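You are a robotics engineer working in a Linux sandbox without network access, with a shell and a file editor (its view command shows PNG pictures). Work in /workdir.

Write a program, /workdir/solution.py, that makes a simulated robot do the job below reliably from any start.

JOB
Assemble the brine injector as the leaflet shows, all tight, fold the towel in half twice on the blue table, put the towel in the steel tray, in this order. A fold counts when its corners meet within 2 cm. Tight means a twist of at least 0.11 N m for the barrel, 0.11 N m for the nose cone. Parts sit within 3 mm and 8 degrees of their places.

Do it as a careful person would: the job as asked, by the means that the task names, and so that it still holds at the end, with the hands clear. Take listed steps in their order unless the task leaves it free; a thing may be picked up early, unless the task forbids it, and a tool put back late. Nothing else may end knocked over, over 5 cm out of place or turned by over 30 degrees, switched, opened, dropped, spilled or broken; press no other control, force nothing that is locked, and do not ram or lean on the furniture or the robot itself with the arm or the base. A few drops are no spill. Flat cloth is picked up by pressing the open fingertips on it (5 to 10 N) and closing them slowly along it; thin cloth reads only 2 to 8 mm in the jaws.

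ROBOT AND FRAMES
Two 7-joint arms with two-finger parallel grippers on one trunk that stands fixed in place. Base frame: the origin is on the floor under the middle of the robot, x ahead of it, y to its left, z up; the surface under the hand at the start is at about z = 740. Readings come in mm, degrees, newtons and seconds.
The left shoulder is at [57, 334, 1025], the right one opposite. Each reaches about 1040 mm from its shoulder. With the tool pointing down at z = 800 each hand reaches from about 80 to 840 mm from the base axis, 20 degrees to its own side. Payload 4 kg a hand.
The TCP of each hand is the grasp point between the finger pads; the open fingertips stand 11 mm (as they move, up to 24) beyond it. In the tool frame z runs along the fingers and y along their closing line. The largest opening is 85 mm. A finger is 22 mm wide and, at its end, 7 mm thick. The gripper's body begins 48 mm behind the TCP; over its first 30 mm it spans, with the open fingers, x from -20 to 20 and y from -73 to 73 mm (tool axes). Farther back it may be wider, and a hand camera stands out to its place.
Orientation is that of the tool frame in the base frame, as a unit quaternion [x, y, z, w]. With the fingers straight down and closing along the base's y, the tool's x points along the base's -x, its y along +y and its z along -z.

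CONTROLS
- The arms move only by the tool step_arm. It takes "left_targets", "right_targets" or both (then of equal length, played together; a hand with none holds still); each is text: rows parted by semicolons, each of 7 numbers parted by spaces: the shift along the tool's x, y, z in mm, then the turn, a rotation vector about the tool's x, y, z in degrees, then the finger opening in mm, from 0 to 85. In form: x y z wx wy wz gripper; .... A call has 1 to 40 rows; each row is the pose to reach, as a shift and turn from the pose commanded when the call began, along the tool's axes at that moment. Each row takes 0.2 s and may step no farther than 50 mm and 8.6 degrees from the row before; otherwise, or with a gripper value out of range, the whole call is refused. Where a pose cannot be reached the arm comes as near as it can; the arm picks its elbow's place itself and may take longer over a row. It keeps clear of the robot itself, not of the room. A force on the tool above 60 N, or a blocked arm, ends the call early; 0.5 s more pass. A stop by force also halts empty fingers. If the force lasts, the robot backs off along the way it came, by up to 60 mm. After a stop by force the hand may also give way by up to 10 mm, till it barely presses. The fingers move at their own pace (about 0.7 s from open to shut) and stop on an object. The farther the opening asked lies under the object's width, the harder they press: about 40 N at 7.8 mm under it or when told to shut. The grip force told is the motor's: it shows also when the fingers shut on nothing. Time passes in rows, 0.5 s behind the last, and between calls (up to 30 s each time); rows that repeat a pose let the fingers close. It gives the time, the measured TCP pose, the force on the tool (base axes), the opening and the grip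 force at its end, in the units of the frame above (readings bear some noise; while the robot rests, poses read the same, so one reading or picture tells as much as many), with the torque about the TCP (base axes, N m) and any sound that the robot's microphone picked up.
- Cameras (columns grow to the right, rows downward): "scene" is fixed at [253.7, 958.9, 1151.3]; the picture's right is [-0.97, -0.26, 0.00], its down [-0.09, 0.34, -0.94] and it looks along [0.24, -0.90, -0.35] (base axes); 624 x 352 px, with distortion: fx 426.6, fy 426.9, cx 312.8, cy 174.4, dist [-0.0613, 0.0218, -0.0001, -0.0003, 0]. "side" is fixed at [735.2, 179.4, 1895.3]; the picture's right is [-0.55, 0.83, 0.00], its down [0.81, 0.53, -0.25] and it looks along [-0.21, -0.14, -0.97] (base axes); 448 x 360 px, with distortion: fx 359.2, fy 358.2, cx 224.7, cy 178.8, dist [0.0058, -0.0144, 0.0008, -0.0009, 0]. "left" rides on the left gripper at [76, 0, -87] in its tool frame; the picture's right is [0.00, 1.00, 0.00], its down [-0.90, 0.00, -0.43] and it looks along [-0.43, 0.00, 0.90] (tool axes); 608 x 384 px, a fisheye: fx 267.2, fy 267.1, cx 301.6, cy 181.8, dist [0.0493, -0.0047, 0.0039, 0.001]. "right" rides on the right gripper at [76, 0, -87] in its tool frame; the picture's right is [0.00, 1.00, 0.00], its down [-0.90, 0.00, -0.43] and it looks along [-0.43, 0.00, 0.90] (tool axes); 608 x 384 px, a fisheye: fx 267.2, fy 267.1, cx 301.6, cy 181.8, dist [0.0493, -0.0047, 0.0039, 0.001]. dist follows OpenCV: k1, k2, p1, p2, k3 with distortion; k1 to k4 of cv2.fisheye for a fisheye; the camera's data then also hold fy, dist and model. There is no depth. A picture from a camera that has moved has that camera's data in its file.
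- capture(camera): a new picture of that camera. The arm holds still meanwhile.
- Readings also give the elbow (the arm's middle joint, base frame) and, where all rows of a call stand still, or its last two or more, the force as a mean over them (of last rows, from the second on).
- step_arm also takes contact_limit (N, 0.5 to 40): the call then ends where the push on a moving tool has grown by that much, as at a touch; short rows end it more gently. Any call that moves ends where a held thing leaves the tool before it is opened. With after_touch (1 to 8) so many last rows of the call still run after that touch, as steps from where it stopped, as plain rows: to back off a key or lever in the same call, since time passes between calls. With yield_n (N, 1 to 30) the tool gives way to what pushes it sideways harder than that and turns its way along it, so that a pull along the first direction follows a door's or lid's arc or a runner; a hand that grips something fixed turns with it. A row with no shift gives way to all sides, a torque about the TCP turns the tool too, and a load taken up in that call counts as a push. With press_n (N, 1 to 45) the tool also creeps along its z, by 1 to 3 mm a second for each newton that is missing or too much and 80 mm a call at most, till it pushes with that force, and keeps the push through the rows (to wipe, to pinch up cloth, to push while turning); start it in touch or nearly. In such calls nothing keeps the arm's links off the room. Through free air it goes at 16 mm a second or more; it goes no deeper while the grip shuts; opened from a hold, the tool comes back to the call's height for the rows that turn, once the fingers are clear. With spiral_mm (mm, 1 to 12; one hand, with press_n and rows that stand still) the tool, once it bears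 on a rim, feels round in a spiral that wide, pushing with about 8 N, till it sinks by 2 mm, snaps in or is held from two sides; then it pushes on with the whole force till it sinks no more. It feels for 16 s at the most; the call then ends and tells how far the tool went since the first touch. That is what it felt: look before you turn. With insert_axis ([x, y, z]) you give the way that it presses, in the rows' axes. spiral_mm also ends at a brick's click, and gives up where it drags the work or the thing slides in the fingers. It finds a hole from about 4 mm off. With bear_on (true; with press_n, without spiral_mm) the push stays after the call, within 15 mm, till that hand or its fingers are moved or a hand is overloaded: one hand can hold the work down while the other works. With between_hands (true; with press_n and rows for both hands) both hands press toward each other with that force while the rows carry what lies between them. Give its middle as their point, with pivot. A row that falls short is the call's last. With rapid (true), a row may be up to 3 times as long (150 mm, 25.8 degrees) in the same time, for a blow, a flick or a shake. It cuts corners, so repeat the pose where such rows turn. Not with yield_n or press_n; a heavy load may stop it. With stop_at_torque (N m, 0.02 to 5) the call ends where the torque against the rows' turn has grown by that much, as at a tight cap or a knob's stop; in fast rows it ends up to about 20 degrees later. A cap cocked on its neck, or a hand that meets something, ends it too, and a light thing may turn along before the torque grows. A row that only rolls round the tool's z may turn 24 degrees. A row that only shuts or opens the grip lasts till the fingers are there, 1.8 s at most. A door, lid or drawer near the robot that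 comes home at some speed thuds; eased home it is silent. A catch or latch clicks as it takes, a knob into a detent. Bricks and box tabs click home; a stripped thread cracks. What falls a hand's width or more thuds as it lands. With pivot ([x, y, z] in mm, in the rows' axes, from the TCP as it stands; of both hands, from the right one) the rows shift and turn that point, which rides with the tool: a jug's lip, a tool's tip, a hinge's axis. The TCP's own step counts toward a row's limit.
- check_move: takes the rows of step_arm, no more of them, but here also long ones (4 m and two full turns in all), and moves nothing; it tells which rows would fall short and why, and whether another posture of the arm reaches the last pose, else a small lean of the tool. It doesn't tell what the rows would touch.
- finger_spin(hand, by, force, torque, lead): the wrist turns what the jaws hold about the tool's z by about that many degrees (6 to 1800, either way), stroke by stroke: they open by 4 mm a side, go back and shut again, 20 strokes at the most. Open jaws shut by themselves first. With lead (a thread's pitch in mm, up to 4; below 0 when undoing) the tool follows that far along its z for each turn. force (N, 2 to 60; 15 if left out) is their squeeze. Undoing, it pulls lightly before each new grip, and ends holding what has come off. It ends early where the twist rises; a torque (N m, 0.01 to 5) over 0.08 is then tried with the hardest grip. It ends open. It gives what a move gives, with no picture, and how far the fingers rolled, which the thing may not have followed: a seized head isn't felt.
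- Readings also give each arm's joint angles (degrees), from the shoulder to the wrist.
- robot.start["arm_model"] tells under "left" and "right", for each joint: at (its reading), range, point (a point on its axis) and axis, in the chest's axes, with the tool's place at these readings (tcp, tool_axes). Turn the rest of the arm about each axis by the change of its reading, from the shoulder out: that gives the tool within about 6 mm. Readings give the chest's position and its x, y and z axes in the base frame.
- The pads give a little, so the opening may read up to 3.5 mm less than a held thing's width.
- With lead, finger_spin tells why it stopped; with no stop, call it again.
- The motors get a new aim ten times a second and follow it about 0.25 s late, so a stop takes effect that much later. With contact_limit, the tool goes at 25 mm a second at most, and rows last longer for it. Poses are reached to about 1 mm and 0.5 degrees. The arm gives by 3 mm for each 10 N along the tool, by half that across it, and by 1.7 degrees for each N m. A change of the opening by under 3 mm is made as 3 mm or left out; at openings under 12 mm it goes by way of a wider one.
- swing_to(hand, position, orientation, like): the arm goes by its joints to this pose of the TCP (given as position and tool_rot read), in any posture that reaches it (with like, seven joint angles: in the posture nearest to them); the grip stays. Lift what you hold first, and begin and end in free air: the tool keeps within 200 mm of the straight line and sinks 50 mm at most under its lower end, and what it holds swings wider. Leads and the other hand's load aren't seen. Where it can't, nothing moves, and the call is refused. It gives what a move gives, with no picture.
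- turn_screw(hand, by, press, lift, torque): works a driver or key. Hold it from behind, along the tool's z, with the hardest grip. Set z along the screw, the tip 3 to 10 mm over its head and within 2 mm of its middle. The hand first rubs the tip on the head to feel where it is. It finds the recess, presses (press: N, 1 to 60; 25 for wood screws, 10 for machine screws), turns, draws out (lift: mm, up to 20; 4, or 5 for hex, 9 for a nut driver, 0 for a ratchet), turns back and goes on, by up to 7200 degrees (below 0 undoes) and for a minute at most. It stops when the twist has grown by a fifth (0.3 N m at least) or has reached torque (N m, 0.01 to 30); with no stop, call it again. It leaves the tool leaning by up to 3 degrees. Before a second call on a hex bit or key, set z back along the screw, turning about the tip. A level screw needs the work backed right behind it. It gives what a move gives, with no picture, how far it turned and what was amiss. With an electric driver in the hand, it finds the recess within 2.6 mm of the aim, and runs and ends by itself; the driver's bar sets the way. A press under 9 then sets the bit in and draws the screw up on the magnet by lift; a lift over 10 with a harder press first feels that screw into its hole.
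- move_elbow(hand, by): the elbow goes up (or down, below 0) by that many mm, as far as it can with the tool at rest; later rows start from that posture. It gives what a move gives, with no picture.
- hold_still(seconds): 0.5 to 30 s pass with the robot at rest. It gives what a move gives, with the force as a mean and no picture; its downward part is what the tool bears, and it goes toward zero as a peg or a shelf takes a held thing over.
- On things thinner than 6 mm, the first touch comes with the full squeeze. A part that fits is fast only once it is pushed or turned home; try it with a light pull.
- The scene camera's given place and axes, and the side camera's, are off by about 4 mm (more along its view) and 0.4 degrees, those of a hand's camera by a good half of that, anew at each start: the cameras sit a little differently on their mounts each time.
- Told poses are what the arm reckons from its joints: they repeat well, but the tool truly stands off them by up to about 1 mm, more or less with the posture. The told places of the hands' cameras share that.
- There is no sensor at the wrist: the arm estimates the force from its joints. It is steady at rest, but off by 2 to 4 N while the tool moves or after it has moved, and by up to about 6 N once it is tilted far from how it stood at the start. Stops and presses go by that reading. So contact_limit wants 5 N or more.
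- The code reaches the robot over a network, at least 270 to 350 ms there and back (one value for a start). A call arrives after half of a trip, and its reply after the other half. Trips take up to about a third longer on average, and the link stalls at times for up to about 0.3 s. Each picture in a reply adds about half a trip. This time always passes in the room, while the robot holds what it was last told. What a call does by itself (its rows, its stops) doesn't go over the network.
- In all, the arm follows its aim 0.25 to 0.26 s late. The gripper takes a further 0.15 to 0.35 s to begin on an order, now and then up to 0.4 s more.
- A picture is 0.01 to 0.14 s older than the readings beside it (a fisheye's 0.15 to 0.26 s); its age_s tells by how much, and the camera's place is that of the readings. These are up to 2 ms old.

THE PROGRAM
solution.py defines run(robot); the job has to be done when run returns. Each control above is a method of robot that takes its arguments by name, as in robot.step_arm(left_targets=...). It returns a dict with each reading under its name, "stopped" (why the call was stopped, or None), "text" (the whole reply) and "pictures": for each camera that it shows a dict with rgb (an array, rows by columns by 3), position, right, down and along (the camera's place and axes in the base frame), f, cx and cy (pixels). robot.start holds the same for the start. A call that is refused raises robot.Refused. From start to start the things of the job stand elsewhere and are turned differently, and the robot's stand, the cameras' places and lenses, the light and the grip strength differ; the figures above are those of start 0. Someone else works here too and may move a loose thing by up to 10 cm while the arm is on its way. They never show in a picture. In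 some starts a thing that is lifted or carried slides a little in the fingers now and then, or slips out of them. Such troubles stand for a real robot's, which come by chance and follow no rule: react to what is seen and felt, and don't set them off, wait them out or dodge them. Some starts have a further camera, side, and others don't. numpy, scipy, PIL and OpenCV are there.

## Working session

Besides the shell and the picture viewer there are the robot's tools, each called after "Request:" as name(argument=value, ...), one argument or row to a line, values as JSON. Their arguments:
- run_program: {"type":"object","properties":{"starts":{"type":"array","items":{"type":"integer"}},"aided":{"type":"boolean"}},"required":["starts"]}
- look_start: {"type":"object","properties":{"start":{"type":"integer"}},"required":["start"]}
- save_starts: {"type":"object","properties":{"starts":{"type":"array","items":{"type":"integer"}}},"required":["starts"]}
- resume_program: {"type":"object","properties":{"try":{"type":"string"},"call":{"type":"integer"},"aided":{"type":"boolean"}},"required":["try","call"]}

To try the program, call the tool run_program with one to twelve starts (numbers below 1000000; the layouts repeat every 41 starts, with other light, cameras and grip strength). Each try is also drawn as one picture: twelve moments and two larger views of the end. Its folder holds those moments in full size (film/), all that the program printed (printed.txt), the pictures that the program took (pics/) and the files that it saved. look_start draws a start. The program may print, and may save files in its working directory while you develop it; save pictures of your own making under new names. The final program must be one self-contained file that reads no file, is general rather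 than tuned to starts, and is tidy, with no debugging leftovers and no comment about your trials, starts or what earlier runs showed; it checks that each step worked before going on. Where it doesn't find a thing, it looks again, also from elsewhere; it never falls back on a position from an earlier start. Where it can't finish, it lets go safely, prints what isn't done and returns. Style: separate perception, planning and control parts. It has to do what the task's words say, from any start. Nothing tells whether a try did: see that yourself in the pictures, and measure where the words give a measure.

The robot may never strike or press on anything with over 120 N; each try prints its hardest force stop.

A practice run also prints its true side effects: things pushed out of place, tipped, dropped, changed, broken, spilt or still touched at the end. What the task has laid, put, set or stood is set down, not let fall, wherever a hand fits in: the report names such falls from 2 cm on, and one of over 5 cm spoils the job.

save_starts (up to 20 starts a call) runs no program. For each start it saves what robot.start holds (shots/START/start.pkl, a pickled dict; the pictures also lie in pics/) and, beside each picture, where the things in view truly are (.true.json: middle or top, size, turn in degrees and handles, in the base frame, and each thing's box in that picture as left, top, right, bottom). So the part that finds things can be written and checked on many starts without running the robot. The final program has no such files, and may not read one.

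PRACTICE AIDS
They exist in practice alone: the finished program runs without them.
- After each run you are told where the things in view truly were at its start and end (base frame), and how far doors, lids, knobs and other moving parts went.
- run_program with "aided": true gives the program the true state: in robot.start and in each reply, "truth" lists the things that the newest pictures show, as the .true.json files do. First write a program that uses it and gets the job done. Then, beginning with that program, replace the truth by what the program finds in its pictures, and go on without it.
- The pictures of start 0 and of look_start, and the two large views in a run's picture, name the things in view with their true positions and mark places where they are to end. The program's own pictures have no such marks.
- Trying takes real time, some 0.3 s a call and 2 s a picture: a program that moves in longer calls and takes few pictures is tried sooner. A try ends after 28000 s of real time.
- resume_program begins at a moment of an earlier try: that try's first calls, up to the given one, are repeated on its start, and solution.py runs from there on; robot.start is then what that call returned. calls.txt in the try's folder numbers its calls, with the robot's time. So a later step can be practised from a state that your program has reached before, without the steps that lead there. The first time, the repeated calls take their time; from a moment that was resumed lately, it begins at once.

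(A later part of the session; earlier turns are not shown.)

```bash
cd /workdir; ls runs | sed 's/_start.*//' | sort | uniq -c
```

```text
      1 002
      4 003
      1 004
     12 005
      3 006
      6 007
     12 010
     12 011
      1 012
     12 013
     12 014
     12 015
     12 016
     12 017
     12 018
```

View /workdir/runs/018_start18/film.png

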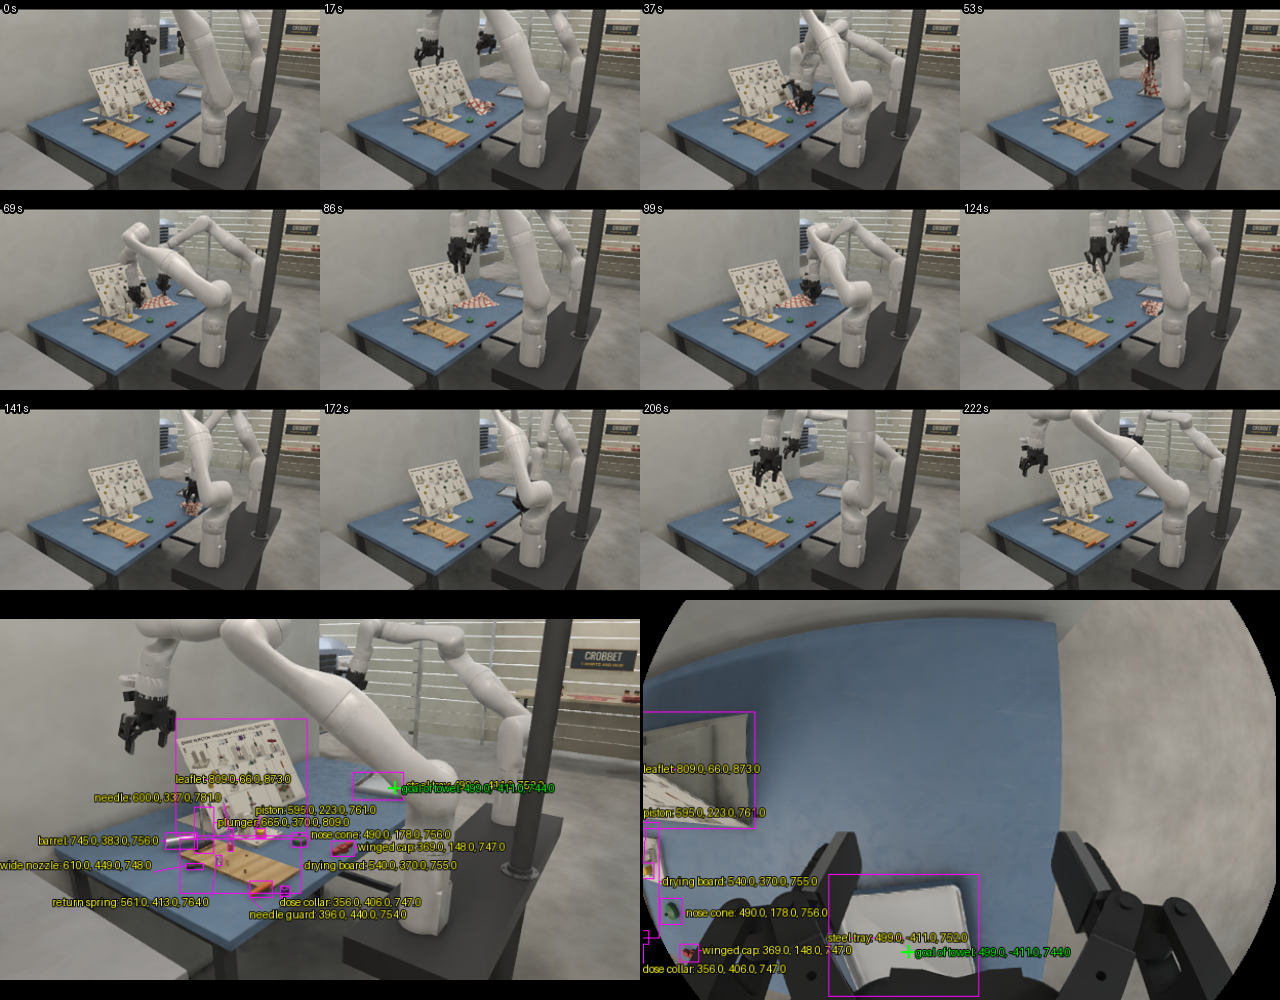

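```bash
cd /workdir && cat tmp/f2.py; python tmp/f2.py 017 $(ls -d runs/017_start* | sed 's/.*start//') 2>&1 | cut -c1-220; python tmp/f2.py 018 12 40 53 | cut -c1-220
```

```text
import sys,re,ast,numpy as np
np.set_printoptions(precision=0,suppress=True,linewidth=200)
R=sys.argv[1]
for s in sys.argv[2:]:
    L=open(f'runs/{R}_start{s}/log.txt').read().split('\n'); plan=None; prev=None
    for l in L:
        if l.startswith('PLAN'): plan=l; before=prev
        if l.startswith('LOOK'):
            m=re.match(r'LOOK t=(\d+) folds (\d) area (\S+) rect (.*?) weaves.* own (\[\[.*?\]\])',l); c=np.array(ast.literal_eval(m[5]),float); prev=c
            if m[2]=='0': continue
            way=float(re.search(r'way (\S+)',plan)[1]); front=float(re.search(r'front (\S+)',plan)[1]); lean=re.search(r'lean (\S+)',plan)[1]
            nips=np.array(ast.literal_eval(plan.split('nips ')[1]))
            def fr(a,P,o): a=np.radians(a); return np.c_[(P[:,:2]-o)@[np.cos(a),np.sin(a)],(P[:,:2]-o)@[-np.sin(a),np.cos(a)],P[:,2]]
            b=fr(front,before,nips.mean(0)); a=fr(way,c,c[:,:2].mean(0))
            kind='stow' if 'CARRY' in plan else 'fold'+m[2]
            if kind=='fold1' and len(sys.argv)>5: continue
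            print(s,m[1],kind,'lean',lean,'way',way,'rect',m[4],'| before',' '.join('%4d,%4d,%2d '%tuple(x) for x in b),'| after',' '.join('%3d,%3d,%2d '%tuple(x) for x in a))
12 270 fold2 lean 30 way 90.0 rect 152 185 14 | before -149, -72, 6  -141, -76, 5   149, -79, 1   145, -66, 1  | after -13,  7, 7   -3, -1, 6   14,-13, 1    2,  8, 1 
12 315 stow lean 0 way 2.0 rect 132 181 29 | before -103, -72, 7   -92, -80, 6   -74, -92, 1   -87, -70, 1  | after  -8,  3, 9   -1, -4,11    4, -4, 5    4,  6, 6 
18 264 fold2 lean 30 way 90.0 rect 165 186 33 | before -144, -88, 9  -140, -79, 7   153, -83, 1   152, -86, 2  | after   7, -3,11    9,  9, 9  -18,  2, 1    2, -8, 1 
18 308 stow lean 0 way -171.0 rect 157 186 24 | before  -92, -88,11   -90, -75, 9  -117, -81, 1   -97, -93, 1  | after  15,-12,13   19, -2,12   -7,-11, 5  -27, 26, 5 
2 248 fold2 lean 0 way 90.0 rect 183 198 100 | before  152,  81, 1   153,  91, 2  -144,  88, 6  -140,  81, 1  | after  34,-63, 1    9, 58, 1   15, 61, 5  -58,-57, 1 
22 458 fold2 lean 30 way -90.0 rect 155 185 25 | before  159,  82, 3   137,  74, 2  -146,  82, 3  -139,  83, 2  | after -20, -7, 1    6,  2, 5    6,  2, 8    8,  2, 6 
22 499 stow lean 0 way -15.0 rect 142 186 11 | before -108,  82, 1   -81,  91, 5   -81,  91, 8   -79,  91, 6  | after -20, -2, 5    3,  4, 9    6, -1,14   10,  0,10 
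32 436 fold2 lean 30 way 90.0 rect 161 187 28 | before  147, -87, 2   145, -88, 1  -149, -83, 1  -147, -82, 3  | after  13, -5, 1    4, -2, 2  -16,  5, 1   -1,  3, 5 
32 480 stow lean 0 way -7.0 rect 135 180 27 | before  -88, -97, 1   -97, -95, 2  -117, -87, 1  -102, -89, 5  | after   4, -1, 5    8, -5, 7  -10, -2, 5   -2,  9, 9 
38 319 fold2 lean 0 way -90.0 rect 153 185 13 | before -145,  88, 1  -140,  84, 3   151,  86, 3   152,  88, 1  | after  -1,  6, 1    1, -6, 6    7,  3, 1   -8, -2, 1 
38 360 stow lean 0 way -161.0 rect 121 180 51 | before -101,  89, 1   -98,  76, 6   -92,  87, 1  -108,  80, 1  | after   0,  6, 7    0, -9,10   -2,  1, 5    2,  1, 6 
40 315 fold2 lean 30 way 90.0 rect 162 189 27 | before -148, -71,11  -136, -89, 1   156, -79, 3   145, -80, 9  | after  -2, 13,15    0,  1, 8  -12, -5, 1   13,-10, 1 
40 357 stow lean 0 way -12.0 rect 136 180 23 | before -101, -71,15   -98, -83, 8  -111, -90, 1   -86, -95, 1  | after   8,  6,24    7, -4,13  -15, -8, 5    0,  5, 5 
48 298 fold2 lean 30 way 90.0 rect 153 184 7 | before  150, -85, 8   149, -82, 6  -147, -87, 1  -144, -87, 3  | after   7, -3, 1    0,  0, 1   -5,  0, 1   -2,  3, 4 
48 340 stow lean 0 way 155.0 rect 122 179 49 | before  -90, -92, 1   -97, -88, 1  -102, -88, 1  -100, -85, 4  | after   1, -7, 5    0, -5, 5    0, -3, 8   -1, 16, 9 
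63 487 fold2 lean 30 way -90.0 rect 165 183 33 | before  156,  82, 3   151,  84, 5  -143,  86,10  -137,  85, 7  | after -19, -4, 1    1,  1, 1    9,  2,14    9,  0,11 
7 279 fold2 lean 30 way 90.0 rect 172 188 47 | before -146, -86,10  -142, -85, 1   149, -85, 1   151, -89, 3  | after   8,  2,13    5,  5, 4  -18,  1, 1    4, -8, 1 
7 321 stow lean 0 way 155.0 rect 135 180 18 | before  -94, -88,13   -97, -85, 4  -121, -88, 1   -98, -99, 1  | after   9,  0,17    8,  2, 8  -19,  1, 5    1, -4, 5 
79 313 fold2 lean 0 way -90.0 rect 159 186 19 | before  148,  75,21   151,  86, 1  -146,  85, 3  -143,  84, 5  | after   7,  5, 1   -6,  1, 1   -6, -5, 7    6, -1,10 
79 354 stow lean 0 way -161.0 rect 136 183 27 | before  -97,  93, 1  -111,  89, 1  -111,  83, 7   -98,  87,10  | after  -3,  4, 5   -1,  4, 7   -1, -3,13    6, -5,14 
12 232 fold1 lean 0 way 180.0 rect 184 308 40 | before  184, 147, 1   -79, 145,10  -112,-146, 2   182,-147, 1  | after   5,159, 9   -7,134, 3   19,-159, 1  -17,-135, 4 
12 449 fold1 lean 30 way 180.0 rect 180 299 18 | before -113, 152,10   174, 145, 5   180,-143, 1  -112,-140, 3  | after  -5,149, 7   -4,142, 1   -3,-146, 5   12,-144,13 
12 498 fold2 lean 30 way 90.0 rect 162 193 29 | before -146, -79, 7  -139, -78, 1   149, -87, 5   147, -71,13  | after  -5,  6, 9    4,  9, 5   -9,-10, 1   10, -4, 1 
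12 527 fold2 lean 30 way 90.0 rect 161 192 26 | before -146, -79, 7  -139, -78, 1   149, -87, 5   147, -71,13  | after  -4,  4,12    1,  8, 6   -8, -9, 3   10, -3, 1 
40 171 fold1 lean 30 way 180.0 rect 181 300 7 | before  178, 142, 1   -62,  95, 2  -114,-146, 6   181,-145, 1  | after   0,148, 4    0,145, 4    0,-148, 7    0,-146, 5 
40 218 fold2 lean 30 way 90.0 rect 152 185 8 | before -148, -86, 4  -145, -87, 4   149, -87, 7   147, -87, 5  | after  -3, -2, 7    1, -3, 8    4,  1, 1   -2,  4, 1 
40 245 fold2 lean 30 way 90.0 rect 152 185 6 | before -148, -86, 4  -145, -87, 4   149, -87, 7   147, -87, 5  | after  -2, -1, 7    0, -3, 8    3,  0, 1   -1,  3, 1 
40 287 stow lean 0 way 78.0 rect 132 184 34 | before -102, -86, 7   -99, -88, 8   -96, -84, 1  -101, -81, 1  | after   1, -2,14    2, -2,15   -1,  2, 5   -2,  2, 7 
40 313 stow lean 0 way 78.0 rect 135 184 27 | before -102, -86, 7   -99, -88, 8   -96, -84, 1  -101, -81, 1  | after   1, -1,13    2, -1,14   -1,  0, 5   -2,  1, 7 
40 346 stow lean 0 way 90.0 rect 133 184 27 | before  -87, -88,13   -86, -87,14   -90, -85, 5   -91, -84, 7  | after   4, -4, 6    1, -1, 8   -4,  5, 1    0,  0, 1 
40 382 stow lean 0 way 78.0 rect 125 182 47 | before  -83, -88, 6   -86, -85, 8   -92, -78, 1   -88, -83, 1  | after   4, -4,12    2, -1,14   -4,  3, 5   -2,  2, 5 
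40 408 stow lean 0 way 78.0 rect 129 183 39 | before  -83, -88, 6   -86, -85, 8   -92, -78, 1   -88, -83, 1  | after   4, -1,13    2, -2,15   -4,  3, 5   -2,  0, 5 
40 440 stow lean 0 way 90.0 rect 129 187 30 | before  -77, -91,13   -79, -91,15   -86, -85, 5   -84, -88, 5  | after   5, -8,10    3, -5,12   -8, 14, 1   -1,  0, 1 
40 466 stow lean 0 way 90.0 rect 133 185 28 | before  -77, -91,13   -79, -91,15   -86, -85, 5   -84, -88, 5  | after   4, -5, 9    3, -5,11   -6, 11, 2   -2, -1, 1 
40 493 stow lean 0 way 90.0 rect 135 184 28 | before  -77, -91,13   -79, -91,15   -86, -85, 5   -84, -88, 5  | after   4, -1, 9    5, -6,11   -6,  9, 1   -3, -1, 1 
40 522 stow lean 0 way 90.0 rect 135 185 30 | before  -77, -91,13   -79, -91,15   -86, -85, 5   -84, -88, 5  | after   2,  0,11    6, -5,11   -6,  6, 1   -2, -1, 1 
53 269 fold1 lean 0 way 180.0 rect 183 302 9 | before -116,-140,16   180,-145, 9   183, 146, 6  -104, 142,10  | after  -2,-148, 1    2,-146, 1    1,148, 1    0,145, 7 
53 316 fold2 lean 30 way 90.0 rect 159 183 16 | before  149, -81, 1   147, -76, 1  -147, -83, 1  -144, -85, 7  | after   6, -2, 7   -4,  6, 4   -6, -1, 6    4, -1,11 
53 344 fold2 lean 30 way 90.0 rect 157 184 11 | before  149, -81, 1   147, -76, 1  -147, -83, 1  -144, -85, 7  | after   4, -1, 5   -4,  3, 3   -4, -1, 5    3,  0,13 
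53 386 stow lean 0 way 92.0 rect 147 184 12 | before  -96, -83, 5  -105, -77, 3  -105, -82, 5   -97, -82,13  | after   1, -1, 8   -4,  4, 8   -5,  0,10    7, -2,14 
53 413 stow lean 0 way 92.0 rect 148 185 14 | before  -96, -83, 5  -105, -77, 3  -105, -82, 5   -97, -82,13  | after   0,  0, 8   -5,  3, 9   -4,  0,11    8, -2,15 
53 440 stow lean 0 way 92.0 rect 149 186 15 | before  -96, -83, 5  -105, -77, 3  -105, -82, 5   -97, -82,13  | after   1,  0, 7   -5,  2, 7   -4,  0, 9    9, -1,14 
53 469 stow lean 0 way 92.0 rect 151 185 17 | before  -96, -83, 5  -105, -77, 3  -105, -82, 5   -97, -82,13  | after   0,  2, 6   -5,  0, 8   -4, -1, 9   10, -1,11 
53 505 stow lean 0 way 180.0 rect 138 185 70 | before  -94, -84, 6   -99, -85, 8   -99, -87, 9   -84, -89,11  | after   0,  0, 2   -5,  1, 3   -3, -2, 4    8,  0, 8 
53 531 stow lean 0 way 180.0 rect 142 184 14 | before  -94, -84, 6   -99, -85, 8   -99, -87, 9   -84, -89,11  | after   0,  0, 2   -5,  2, 2   -2, -3, 4    8,  0,10 
```

```bash
cd /workdir && cat src/i_control.py; cat exp/e8.py
```

```text
# ---------------------------------------------------------------------------
# Control: moves and pictures
# ---------------------------------------------------------------------------

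class Trouble(Exception):
    """A step did not go as planned; it may be tried again."""


class Blocked(Trouble):
    """A move was not begun, for want of a way."""


class Bump(Trouble):
    """An arm met something on its way."""


class Slip(Trouble):
    """What a hand held has left it."""


class Failure(Exception):
    """The job can't go on."""


class Rig:
    """The robot, with its two arms and what is known of the things round it."""

    def __init__(self, robot):
        self.robot, self.reply = robot, robot.start
        self.left, self.right = self.arms = Arm(robot.start, "left"), Arm(robot.start, "right")
        self.things = {"table": TABLE}
        self.planner = Planner(self.arms, self.things)
        self.table_colours, self.clicks = {}, 0
        self.chance = np.random.default_rng(0)

    def call(self, control, goals=(), **arguments):
        """Use one of the robot's controls. Returns why it was stopped, or None."""
        try:
            self.reply = getattr(self.robot, control)(**arguments)
        except self.robot.Refused as refusal:
            raise Blocked(f"{control} was refused: {refusal}") from None
        self.clicks += bool(re.search("heard:.*(click|snap)", self.reply["text"]))
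        for arm in self.arms:
            arm.read(self.reply)
            aim = goals[arm].towards(arm.pose, 0.4) if arm in goals else arm.aim
            arm.aim = arm.pose if self.reply["stopped"] or max(aim.gap(arm.pose)) > 1.2 else aim
        for arm in self.arms:
            if arm.load and (arm.width < 2 or "left the tool" in str(self.reply["stopped"])):
                arm.load = None
                raise Slip(f"the {arm.name} hand lost what it held")
        return self.reply["stopped"]

    def view(self, arm, picture):
        view = View(picture, self.table_colours.get(arm.name))
        self.table_colours.setdefault(arm.name, view.table_colour)
        view.pose = view.pose @ arm.mount
        view.hiding = [Body(hand_shape(a.width), a.pose) for a in self.arms]
        return view

    def look(self, arm):
        return self.view(arm, self.robot.capture(camera=arm.name)["pictures"][arm.name])

    @contextlib.contextmanager
    def avoiding(self, body):
        """Keep the arms out of a room whose contents are not known yet."""
        self.things["unknown"] = body
        try:
            yield
        finally:
            del self.things["unknown"]

    @staticmethod
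    def rows(arm, track):
        steps = [(arm.aim.inverse() @ pose, opening) for pose, opening in track]
        return "; ".join(" ".join(f"{value:.2f}" for value in (*step.p, *rotvec(step.R), opening)) for step, opening in steps)

    def play(self, tracks, **options):
        """Run rows of (pose, opening), given for each arm that moves. Returns why they were stopped, or None."""
        for first in range(0, len(next(iter(tracks.values()))), 40):
            targets, goals = {}, {}
            for arm, track in tracks.items():
                targets[arm.name + "_targets"] = self.rows(arm, track[first:first + 40])
                goals[arm], arm.opening = track[first:first + 40][-1]
            stopped = self.call("step_arm", goals, **targets, **options)
            if stopped:
                return stopped
        return None

    def in_reach(self, tracks):
        targets = {arm.name + "_targets": self.rows(arm, track[::-math.ceil(len(track) / 40)][::-1]) for arm, track in tracks.items()}
        try:
            text = self.robot.check_move(**targets)["text"]
        except self.robot.Refused:
            return False
        return "every row is in reach" in text and "fall short" not in text

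    def glide(self, ways, openings):
        """Run each arm through its rows of (pose, joints), if they are in reach; tells whether it was done."""
        tracks = {arm: [(pose, openings.get(arm, arm.opening) if i > len(way) - 4 else arm.opening)
                        for i, (pose, _) in enumerate(way + way[-1:])] for arm, way in ways.items()}
        if not self.in_reach(tracks):
            return False
        stopped = self.play(tracks)
        if stopped:
            raise Bump(f"an arm was stopped on its way: {stopped}")
        return all(max(arm.pose.gap(way[-1][0])) < 5 for arm, way in ways.items())

    def follow(self, paths, step=35.0, rest=1, **options):
        """Move each arm on straight lines through the poses of its path, all in the same time."""
        paths = {arm: [arm.aim, *path] for arm, path in paths.items()}
        counts = paces(paths.values(), step, 7.5)
        return self.play({arm: [(pose, arm.opening) for pose in through(path, counts) + path[-1:] * rest]
                          for arm, path in paths.items()}, **options)

    def line(self, arm, *path, **options):
        return self.follow({arm: path}, **options)

    def feel(self, arm, goal, step=1.5, limit=6.0):
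        """Move slowly towards the goal; tells whether something was touched on the way."""
        return bool(self.line(arm, goal, step=step, rest=0, contact_limit=limit)) or norm(goal.p - arm.pose.p) > 2.5

    def creep(self, arm, goal, slow=8.0):
        """The same over a longer way, only the last of it slowly."""
        return self.feel(arm, goal.shifted(slow * unit(arm.pose.p - goal.p)), 5, 8) or self.feel(arm, goal)

    def set_opening(self, arm, opening, pace=85.0):
        count = max(1, math.ceil(abs(opening - arm.width) / pace))
        self.play({arm: [(arm.aim, value) for value in np.linspace(min(arm.width, 85), opening, count + 1)[1:]]})

    def travel(self, arm, goal, opening):
        """Go through free air to a (pose, joints), round whatever is known to stand in the way; tells whether it was done."""
        for detour in (0, 0, 1, 2.5):
            stops, before = self.planner.route(arm, *goal, detour), arm.pose
            if stops is None:
                return False
            rows = self.planner.rows_for(arm, stops)
            if rows and self.glide({arm: rows}, {arm: opening}):
                return True
            if arm.pose is before and self.swing(arm, stops):
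                if abs(opening - arm.opening) > 2:
                    self.set_opening(arm, opening)
                return True
        return False

    def swing(self, arm, stops):
        """Go by the joints through these stops; tells whether the robot took them all."""
        for pose, joints in stops:
            try:
                if max(arm.pose.gap(pose)) > 0.3 and self.call(
                        "swing_to", {arm: pose}, hand=arm.name, position=pose.p.tolist(), like=joints.tolist(),
                        orientation=Rotation.from_matrix(pose.R).as_quat().tolist()):
                    raise Bump(f"the {arm.name} arm was stopped on its way: {self.reply['stopped']}")
            except Blocked:
                return False
        return True

    def travel_both(self, goals, openings):
        """Take both arms to their (pose, joints), at once or in an order that leaves each a way; tells whether it was done."""
        rows = self.planner.rows_for_both(goals)
        if rows and self.glide(rows, openings):
            return True

        def leeway(arm):
            return apart(arm.bulk(*zip(goals[arm]), 85), self.other(arm).claimed()[None])[0]

        for first, second in itertools.permutations(sorted(self.arms, key=leeway, reverse=True)):
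            with first.imagined(*goals[first]):
                possible = self.planner.route(second, *goals[second])
            if possible and all(self.travel(arm, goals[arm], openings.get(arm, arm.opening)) for arm in (first, second)):
                return True
        return False

    def other(self, arm):
        return self.right if arm is self.left else self.left

    def choices(self, arm, poses, costs=0.0):
        """The cheapest few of these poses as (pose, joints), wherever the other arm is now."""
        return Planner([arm], self.things).choices(arm, poses, costs)

    def lead(self, arm, goals, opening, places, ahead=(), stay=False):
        """Take an arm to the first of these (pose, joints) that it gets to, and the other to one of its places.

        The places, poses with their costs, keep clear of the stops ahead too. With stay it moves only if it has to."""
        other = self.other(arm)
        for goal in goals:
            with arm.imagined(*goal, ahead):
                free = stay and apart(arm.claimed()[None], other.claimed()[None])[0] > 25
            if free and self.travel(arm, goal, opening):
                return
            with arm.imagined(*goal, ahead):
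                spots = self.planner.choices(other, *places, 25)
            if any(self.travel_both({arm: goal, other: spot}, {arm: opening}) for spot in spots):
                return
        raise Blocked(f"the {arm.name} arm has no way to where it is needed")

    def aside(self, arm, spot):
        """Places for an idle arm, out of the way to a spot and out of its picture."""
        side, yaw = arm.kinematics.outward, bearing(-arm.pose.R[:, 0] + arm.pose.R[:, 2])
        places = lattice((-90, -170, -260), (350, 420, 500), (1060, 1110), range(-90, 91, 30))
        x, y = np.clip(spot[0], 420, 560), side * np.clip(side * spot[1], -330, 200)
        poses = [Pose(vec(x + dx, y + side * dy, z), down(yaw + dyaw)) for dx, dy, z, dyaw in places]
        return poses, np.abs(places - places[3]).sum(1) / 150

    def let_go(self):
        """Lower whatever is still held till it bears on something, open the fingers and raise them."""
        for arm in self.arms:
            with contextlib.suppress(Trouble):
                if arm.opening == 0 and arm.width > 0.9:
                    self.feel(arm, arm.pose.shifted((TABLE_Z + 25 - arm.pose.p[2]) * Z), 4)
                    arm.load = None
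                    self.set_opening(arm, min(arm.width + 12, 85), 4)
                if arm.pose.p[2] < TABLE_Z + 280:
                    drawn_back = arm.pose @ Pose(-45 * Z)
                    self.line(arm, drawn_back, drawn_back.shifted(60 * Z), step=5, contact_limit=10)
def tb(n):
    t = TRUTH[n]; return 'truth %s t%d y%d z%s' % (t['centre'], t['tilt'], t['yaw'], t['foot_top_z'])
def tw():
    t = TRUTH['towel']; c = np.array(t['own_corners'])
    return 'own %s open %s top %s' % ((c - [0, 0, 740]).astype(int).tolist(), t['lies_open'], t['top_z'] - 740), 'gaps', sorted(int(norm(a - b)) for a, b in itertools.combinations(c, 2)), {k: v for k, v in t.items() if k not in ('name', 'centre', 'corners', 'own_corners', 'lies_open', 'top_z', 'box')} or ''
def safe(f, *a):
    try: return f(*a)
    except Exception as e: return '-'
def wrap_method(owner, name, before=None, after=None):
    old = owner[name] if isinstance(owner, dict) else getattr(owner, name)
    def new(*a, **k):
        try: before and before(*a, **k)
        except Exception: log('SPYERR', traceback.format_exc())
        t0 = time.process_time()
        r = old(*a, **k); CPU[0] = time.process_time() - t0
        try: after and after(r, *a, **k)
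        except Exception: log('SPYERR', traceback.format_exc())
        return r
    if isinstance(owner, dict): owner[name] = new
    else: setattr(owner, name, new)
CPU = [0]
def tag(t): TAG[0] = t
def spy_all(rig):
    G = globals(); now = lambda: 't=%.0f' % rig.reply['t']
    real_print = print
    G['print'] = lambda *a, **k: real_print(*a, **k) if k else (real_print(*a), log('PRINT', *a))
    wrap_method(Scout, 'survey', lambda s: tag('survey'), lambda r, s: [log('SURVEY', now(), n, b.middle, b.axis, safe(tb, n)) for n, b in s.things.items() if n in PART or n == 'stand'])
    wrap_method(G, 'search', None, lambda r, p, *a: log('SEARCH', p.name, r[0] and r[0].middle, '%.2f' % r[1], 'cpu %.1f' % CPU[0], safe(tb, p.name)))
    wrap_method(G, 'find_furniture', None, lambda r, v: log('FURN', [(n, b.pose.p[:2].round().tolist(), round(float(s), 2)) for n, (b, s) in r.items()]))
    wrap_method(G, 'find_tray', None, lambda r, v: log('TRAY', r[0].pose.p, '%.0f %.2f' % (bearing(r[0].pose.R[:, 0]), r[1]), TRUTH.get('tray', {}).get('top')))
    wrap_method(Scout, 'hunt', lambda s, p, spot: (tag(p.name + ' hunt'), log('HUNT', p.name, spot, safe(tb, p.name))))
    wrap_method(Assembly, 'persist', lambda s, p, aim: (tag(p.name + ' look'), log('=====', p.name, aim, now())))
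    wrap_method(G, 'plan_step', None, lambda r, *a: log('STEP', 'cpu %.1f' % CPU[0], r and ' '.join(map(str, (r.arm.name, r.part.name, r.kind, r.pick.hold.slant, 'hold', r.pick.hold.tool.p, 'costs', np.array([r.pick.hold.cost, r.pick.cost, r.place.cost]), 'open', r.pick.opening, r.place.opening, 'pick z', r.pick.tool.R[:, 2], 'place z', r.place.tool.R[:, 2])))))
    scores = []
    wrap_method(G, 'recognise', None, lambda r, *a: scores.append(r[1]))
    wrap_method(G, 'match', None, lambda r, e, b, reaches: len(reaches) == 1 and log('SEEN', e[0].part.name, b.middle, b.axis, 'scores %.2f %.2f' % (scores[-1], r), safe(tb, e[0].part.name)))
    wrap_method(Assembly, 'take', lambda s, step: tag(step.part.name + ' take'), lambda r, s, step: log('TAKEN', 'width %.1f' % step.arm.width))
    wrap_method(Assembly, 'line_up', lambda s, p, place: tag(p.name + ' align'), lambda r, s, p, place: log('MOUTH', r and r.p))
    wrap_method(StandViews, 'held', None, lambda r, s, pose, tool: log('HELD', s.part.name, r.middle, r.axis, 'change', (tool.inverse() @ r.middle) - (tool.inverse() @ (pose @ s.part.shape.middle)), rotvec(tool.R.T @ r.pose.R @ pose.R.T @ tool.R), 'off', s.mouth() - r.pose.p, 'known', [round(getattr(k, 'support', -1), 2) for k in s.known], 'cpu %.1f' % CPU[0], safe(tb, s.part.name)))
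    wrap_method(Assembly, 'bring', None, lambda r, s, *a: log('   bottom', (s.hand.pose @ s.hand.load.pose).p - TABLE_Z * Z, 'TOUCH' * bool(r)))
    wrap_method(Assembly, 'insert', lambda s, p, m: tag(p.name + ' insert'), lambda r, s, p, m: log('INSERT', r, (s.hand.pose @ s.hand.load.pose).p - TABLE_Z * Z))
    wrap_method(Assembly, 'press', None, lambda r, s, c: log('PRESSED', 'clicks', rig.clicks - c, s.hand.load and s.held_pose().p - TABLE_Z * Z))
    wrap_method(Assembly, 'press_down', lambda s, p, *a: (tag(p.name + ' pressdown'), log('PRESS DOWN')))
    wrap_method(Assembly, 'feel_for_way', lambda s, p, m: log('CAUGHT'), lambda r, s, p, m: log('FELT', r and r.p - m.p))
    wrap_method(Scout, 'mind_board', None, lambda r, *a: r or log('BOARD MOVED'))
    wrap_method(Assembly, 'spin', None, lambda r, s, *a: log('SPIN', r, {k: v for k, v in rig.reply.items() if not k.startswith(('left', 'right', 'chest', 'truth', 'text', 'pic'))}))
    wrap_method(Assembly, 'check', lambda s, p, seat: tag(p.name + ' done'))
    wrap_method(StandViews, 'seated', None, lambda r, s, pose: log('SEATED', s.part.name, r[0].pose.p - TABLE_Z * Z, 'rise %.1f' % (r[0].pose.p[2] - pose.p[2]), 'sup %.2f' % r[1], safe(tb, s.part.name)))
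    def looked(o, s):
        log('LOOK', now(), 'folds', len(s.folds), 'area %.2f' % (o.area / 101500), 'rect %.0f %.0f %.0f' % (*o.rectangle(s.spine)[1:], o.fold_gap(s.spine, *s.folds[-1]) if s.folds else 0), 'weaves', [(len(w.cells), w.last.astype(int).tolist(), w.hems.round(1).tolist()) for w in o.weaves[:2]], *safe(tw))
    wrap_method(TowelWork, 'inspect', lambda s: tag('inspect%d' % len(s.folds)), looked)
    def planned(r, *a):
        option, courses = r; tag('pre')
        if courses and isinstance(option, Pat): log('PAT', 'cost %.1f stroke %.0f' % (option.cost, option.stroke), [(c.arm.name, c.stance) for c in courses])
        elif courses: log('PLAN', '%.1fs' % CPU[0], 'optcost %.1f' % option.cost, 'fold', np.array(option.folded), 'span %.0f' % (-norm(option.nips[0].point - option.nips[1].point) if option.hang.slack else option.hang.span), 'drop %.0f' % option.hang.drop, 'lean %.0f' % option.lean, {id(SPREAD): 'SPREAD', id(CARRY): 'CARRY'}.get(id(option.pinch), '-'), 'front %.0f way %.0f' % (bearing(front_of(option.nips)), bearing(option.way)), [(c.arm.name, round(float(c.cost), 1), c.poses[1].p.round().tolist(), round(angle_between(c.poses[1].R[:, 2], -Z))) for c in courses], 'nips', [n.point[:2].round().tolist() for n in option.nips])
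    wrap_method(G, 'plan_handling', None, planned)
    def drawn(r, s, courses, stages, step):
        log('DRAW', stages.start, r, [c.arm.width for c in courses])
        if HANG and stages.start == 3 and stages.stop == 5 and courses[0].poses[5].p[2] < 950:
            tag('hang%d' % len(s.folds)); rig.robot.capture(camera='scene'); log('HANG', *safe(tw))
    wrap_method(TowelWork, 'tauten', None, lambda r, s, o, c: log('TAUT', r, '%.0f' % o.hang.span))
    wrap_method(Outline, 'corners', None, lambda r, s: log('CORNERS', [(round(float(t), 2), p[:2].round().tolist()) for t, p, _ in r[:4]]))
    wrap_method(TowelWork, 'draw', None, drawn)
    wrap_method(Outline, 'likeness_near', None, lambda r, *a: log('LIKE', r))
HANG = False
def begin(robot):
    robot = Spy(robot); rig = robot.rig = Rig(robot); spy_all(rig)
    return rig, Scout(rig)
def guarded(rig, *jobs):
    for job in jobs:
        try: job()
        except Exception: log('FAIL', traceback.format_exc()); print('FAIL', traceback.format_exc().splitlines()[-1]); rig.let_go()
    log('END t=%.0f cpu %.0f' % (rig.reply['t'], time.process_time()))
def towel_only(rig, scout):
    far = scout.overview()
    rig.things['injector'] = Body(Shape(Lathe((22, 70), (22, 240)), Box((-8, -40, 70), (8, 40, 85)), Lathe((8, 12), (8, 52), at=(-52, 0))), rig.things['stand'].pose)
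    rig.things.update({n: true_body(n) for n in PART if n in TRUTH})
    rig.things['towel'] = find_towel(far[2:], rig.things) or scout.hunt_towel()
    obstacles = Planner.obstacles; Planner.obstacles = lambda self, *a: obstacles(self, *a, *(n for n in PART if n != 'plunger'))
    TowelWork(rig, scout).run()
def assembly_only(rig, scout):
    scout.survey(); Assembly(rig, scout).run()
def run(robot):
    rig, scout = begin(robot)
    guarded(rig, lambda: assembly_only(rig, scout), lambda: TowelWork(rig, scout).run())
```

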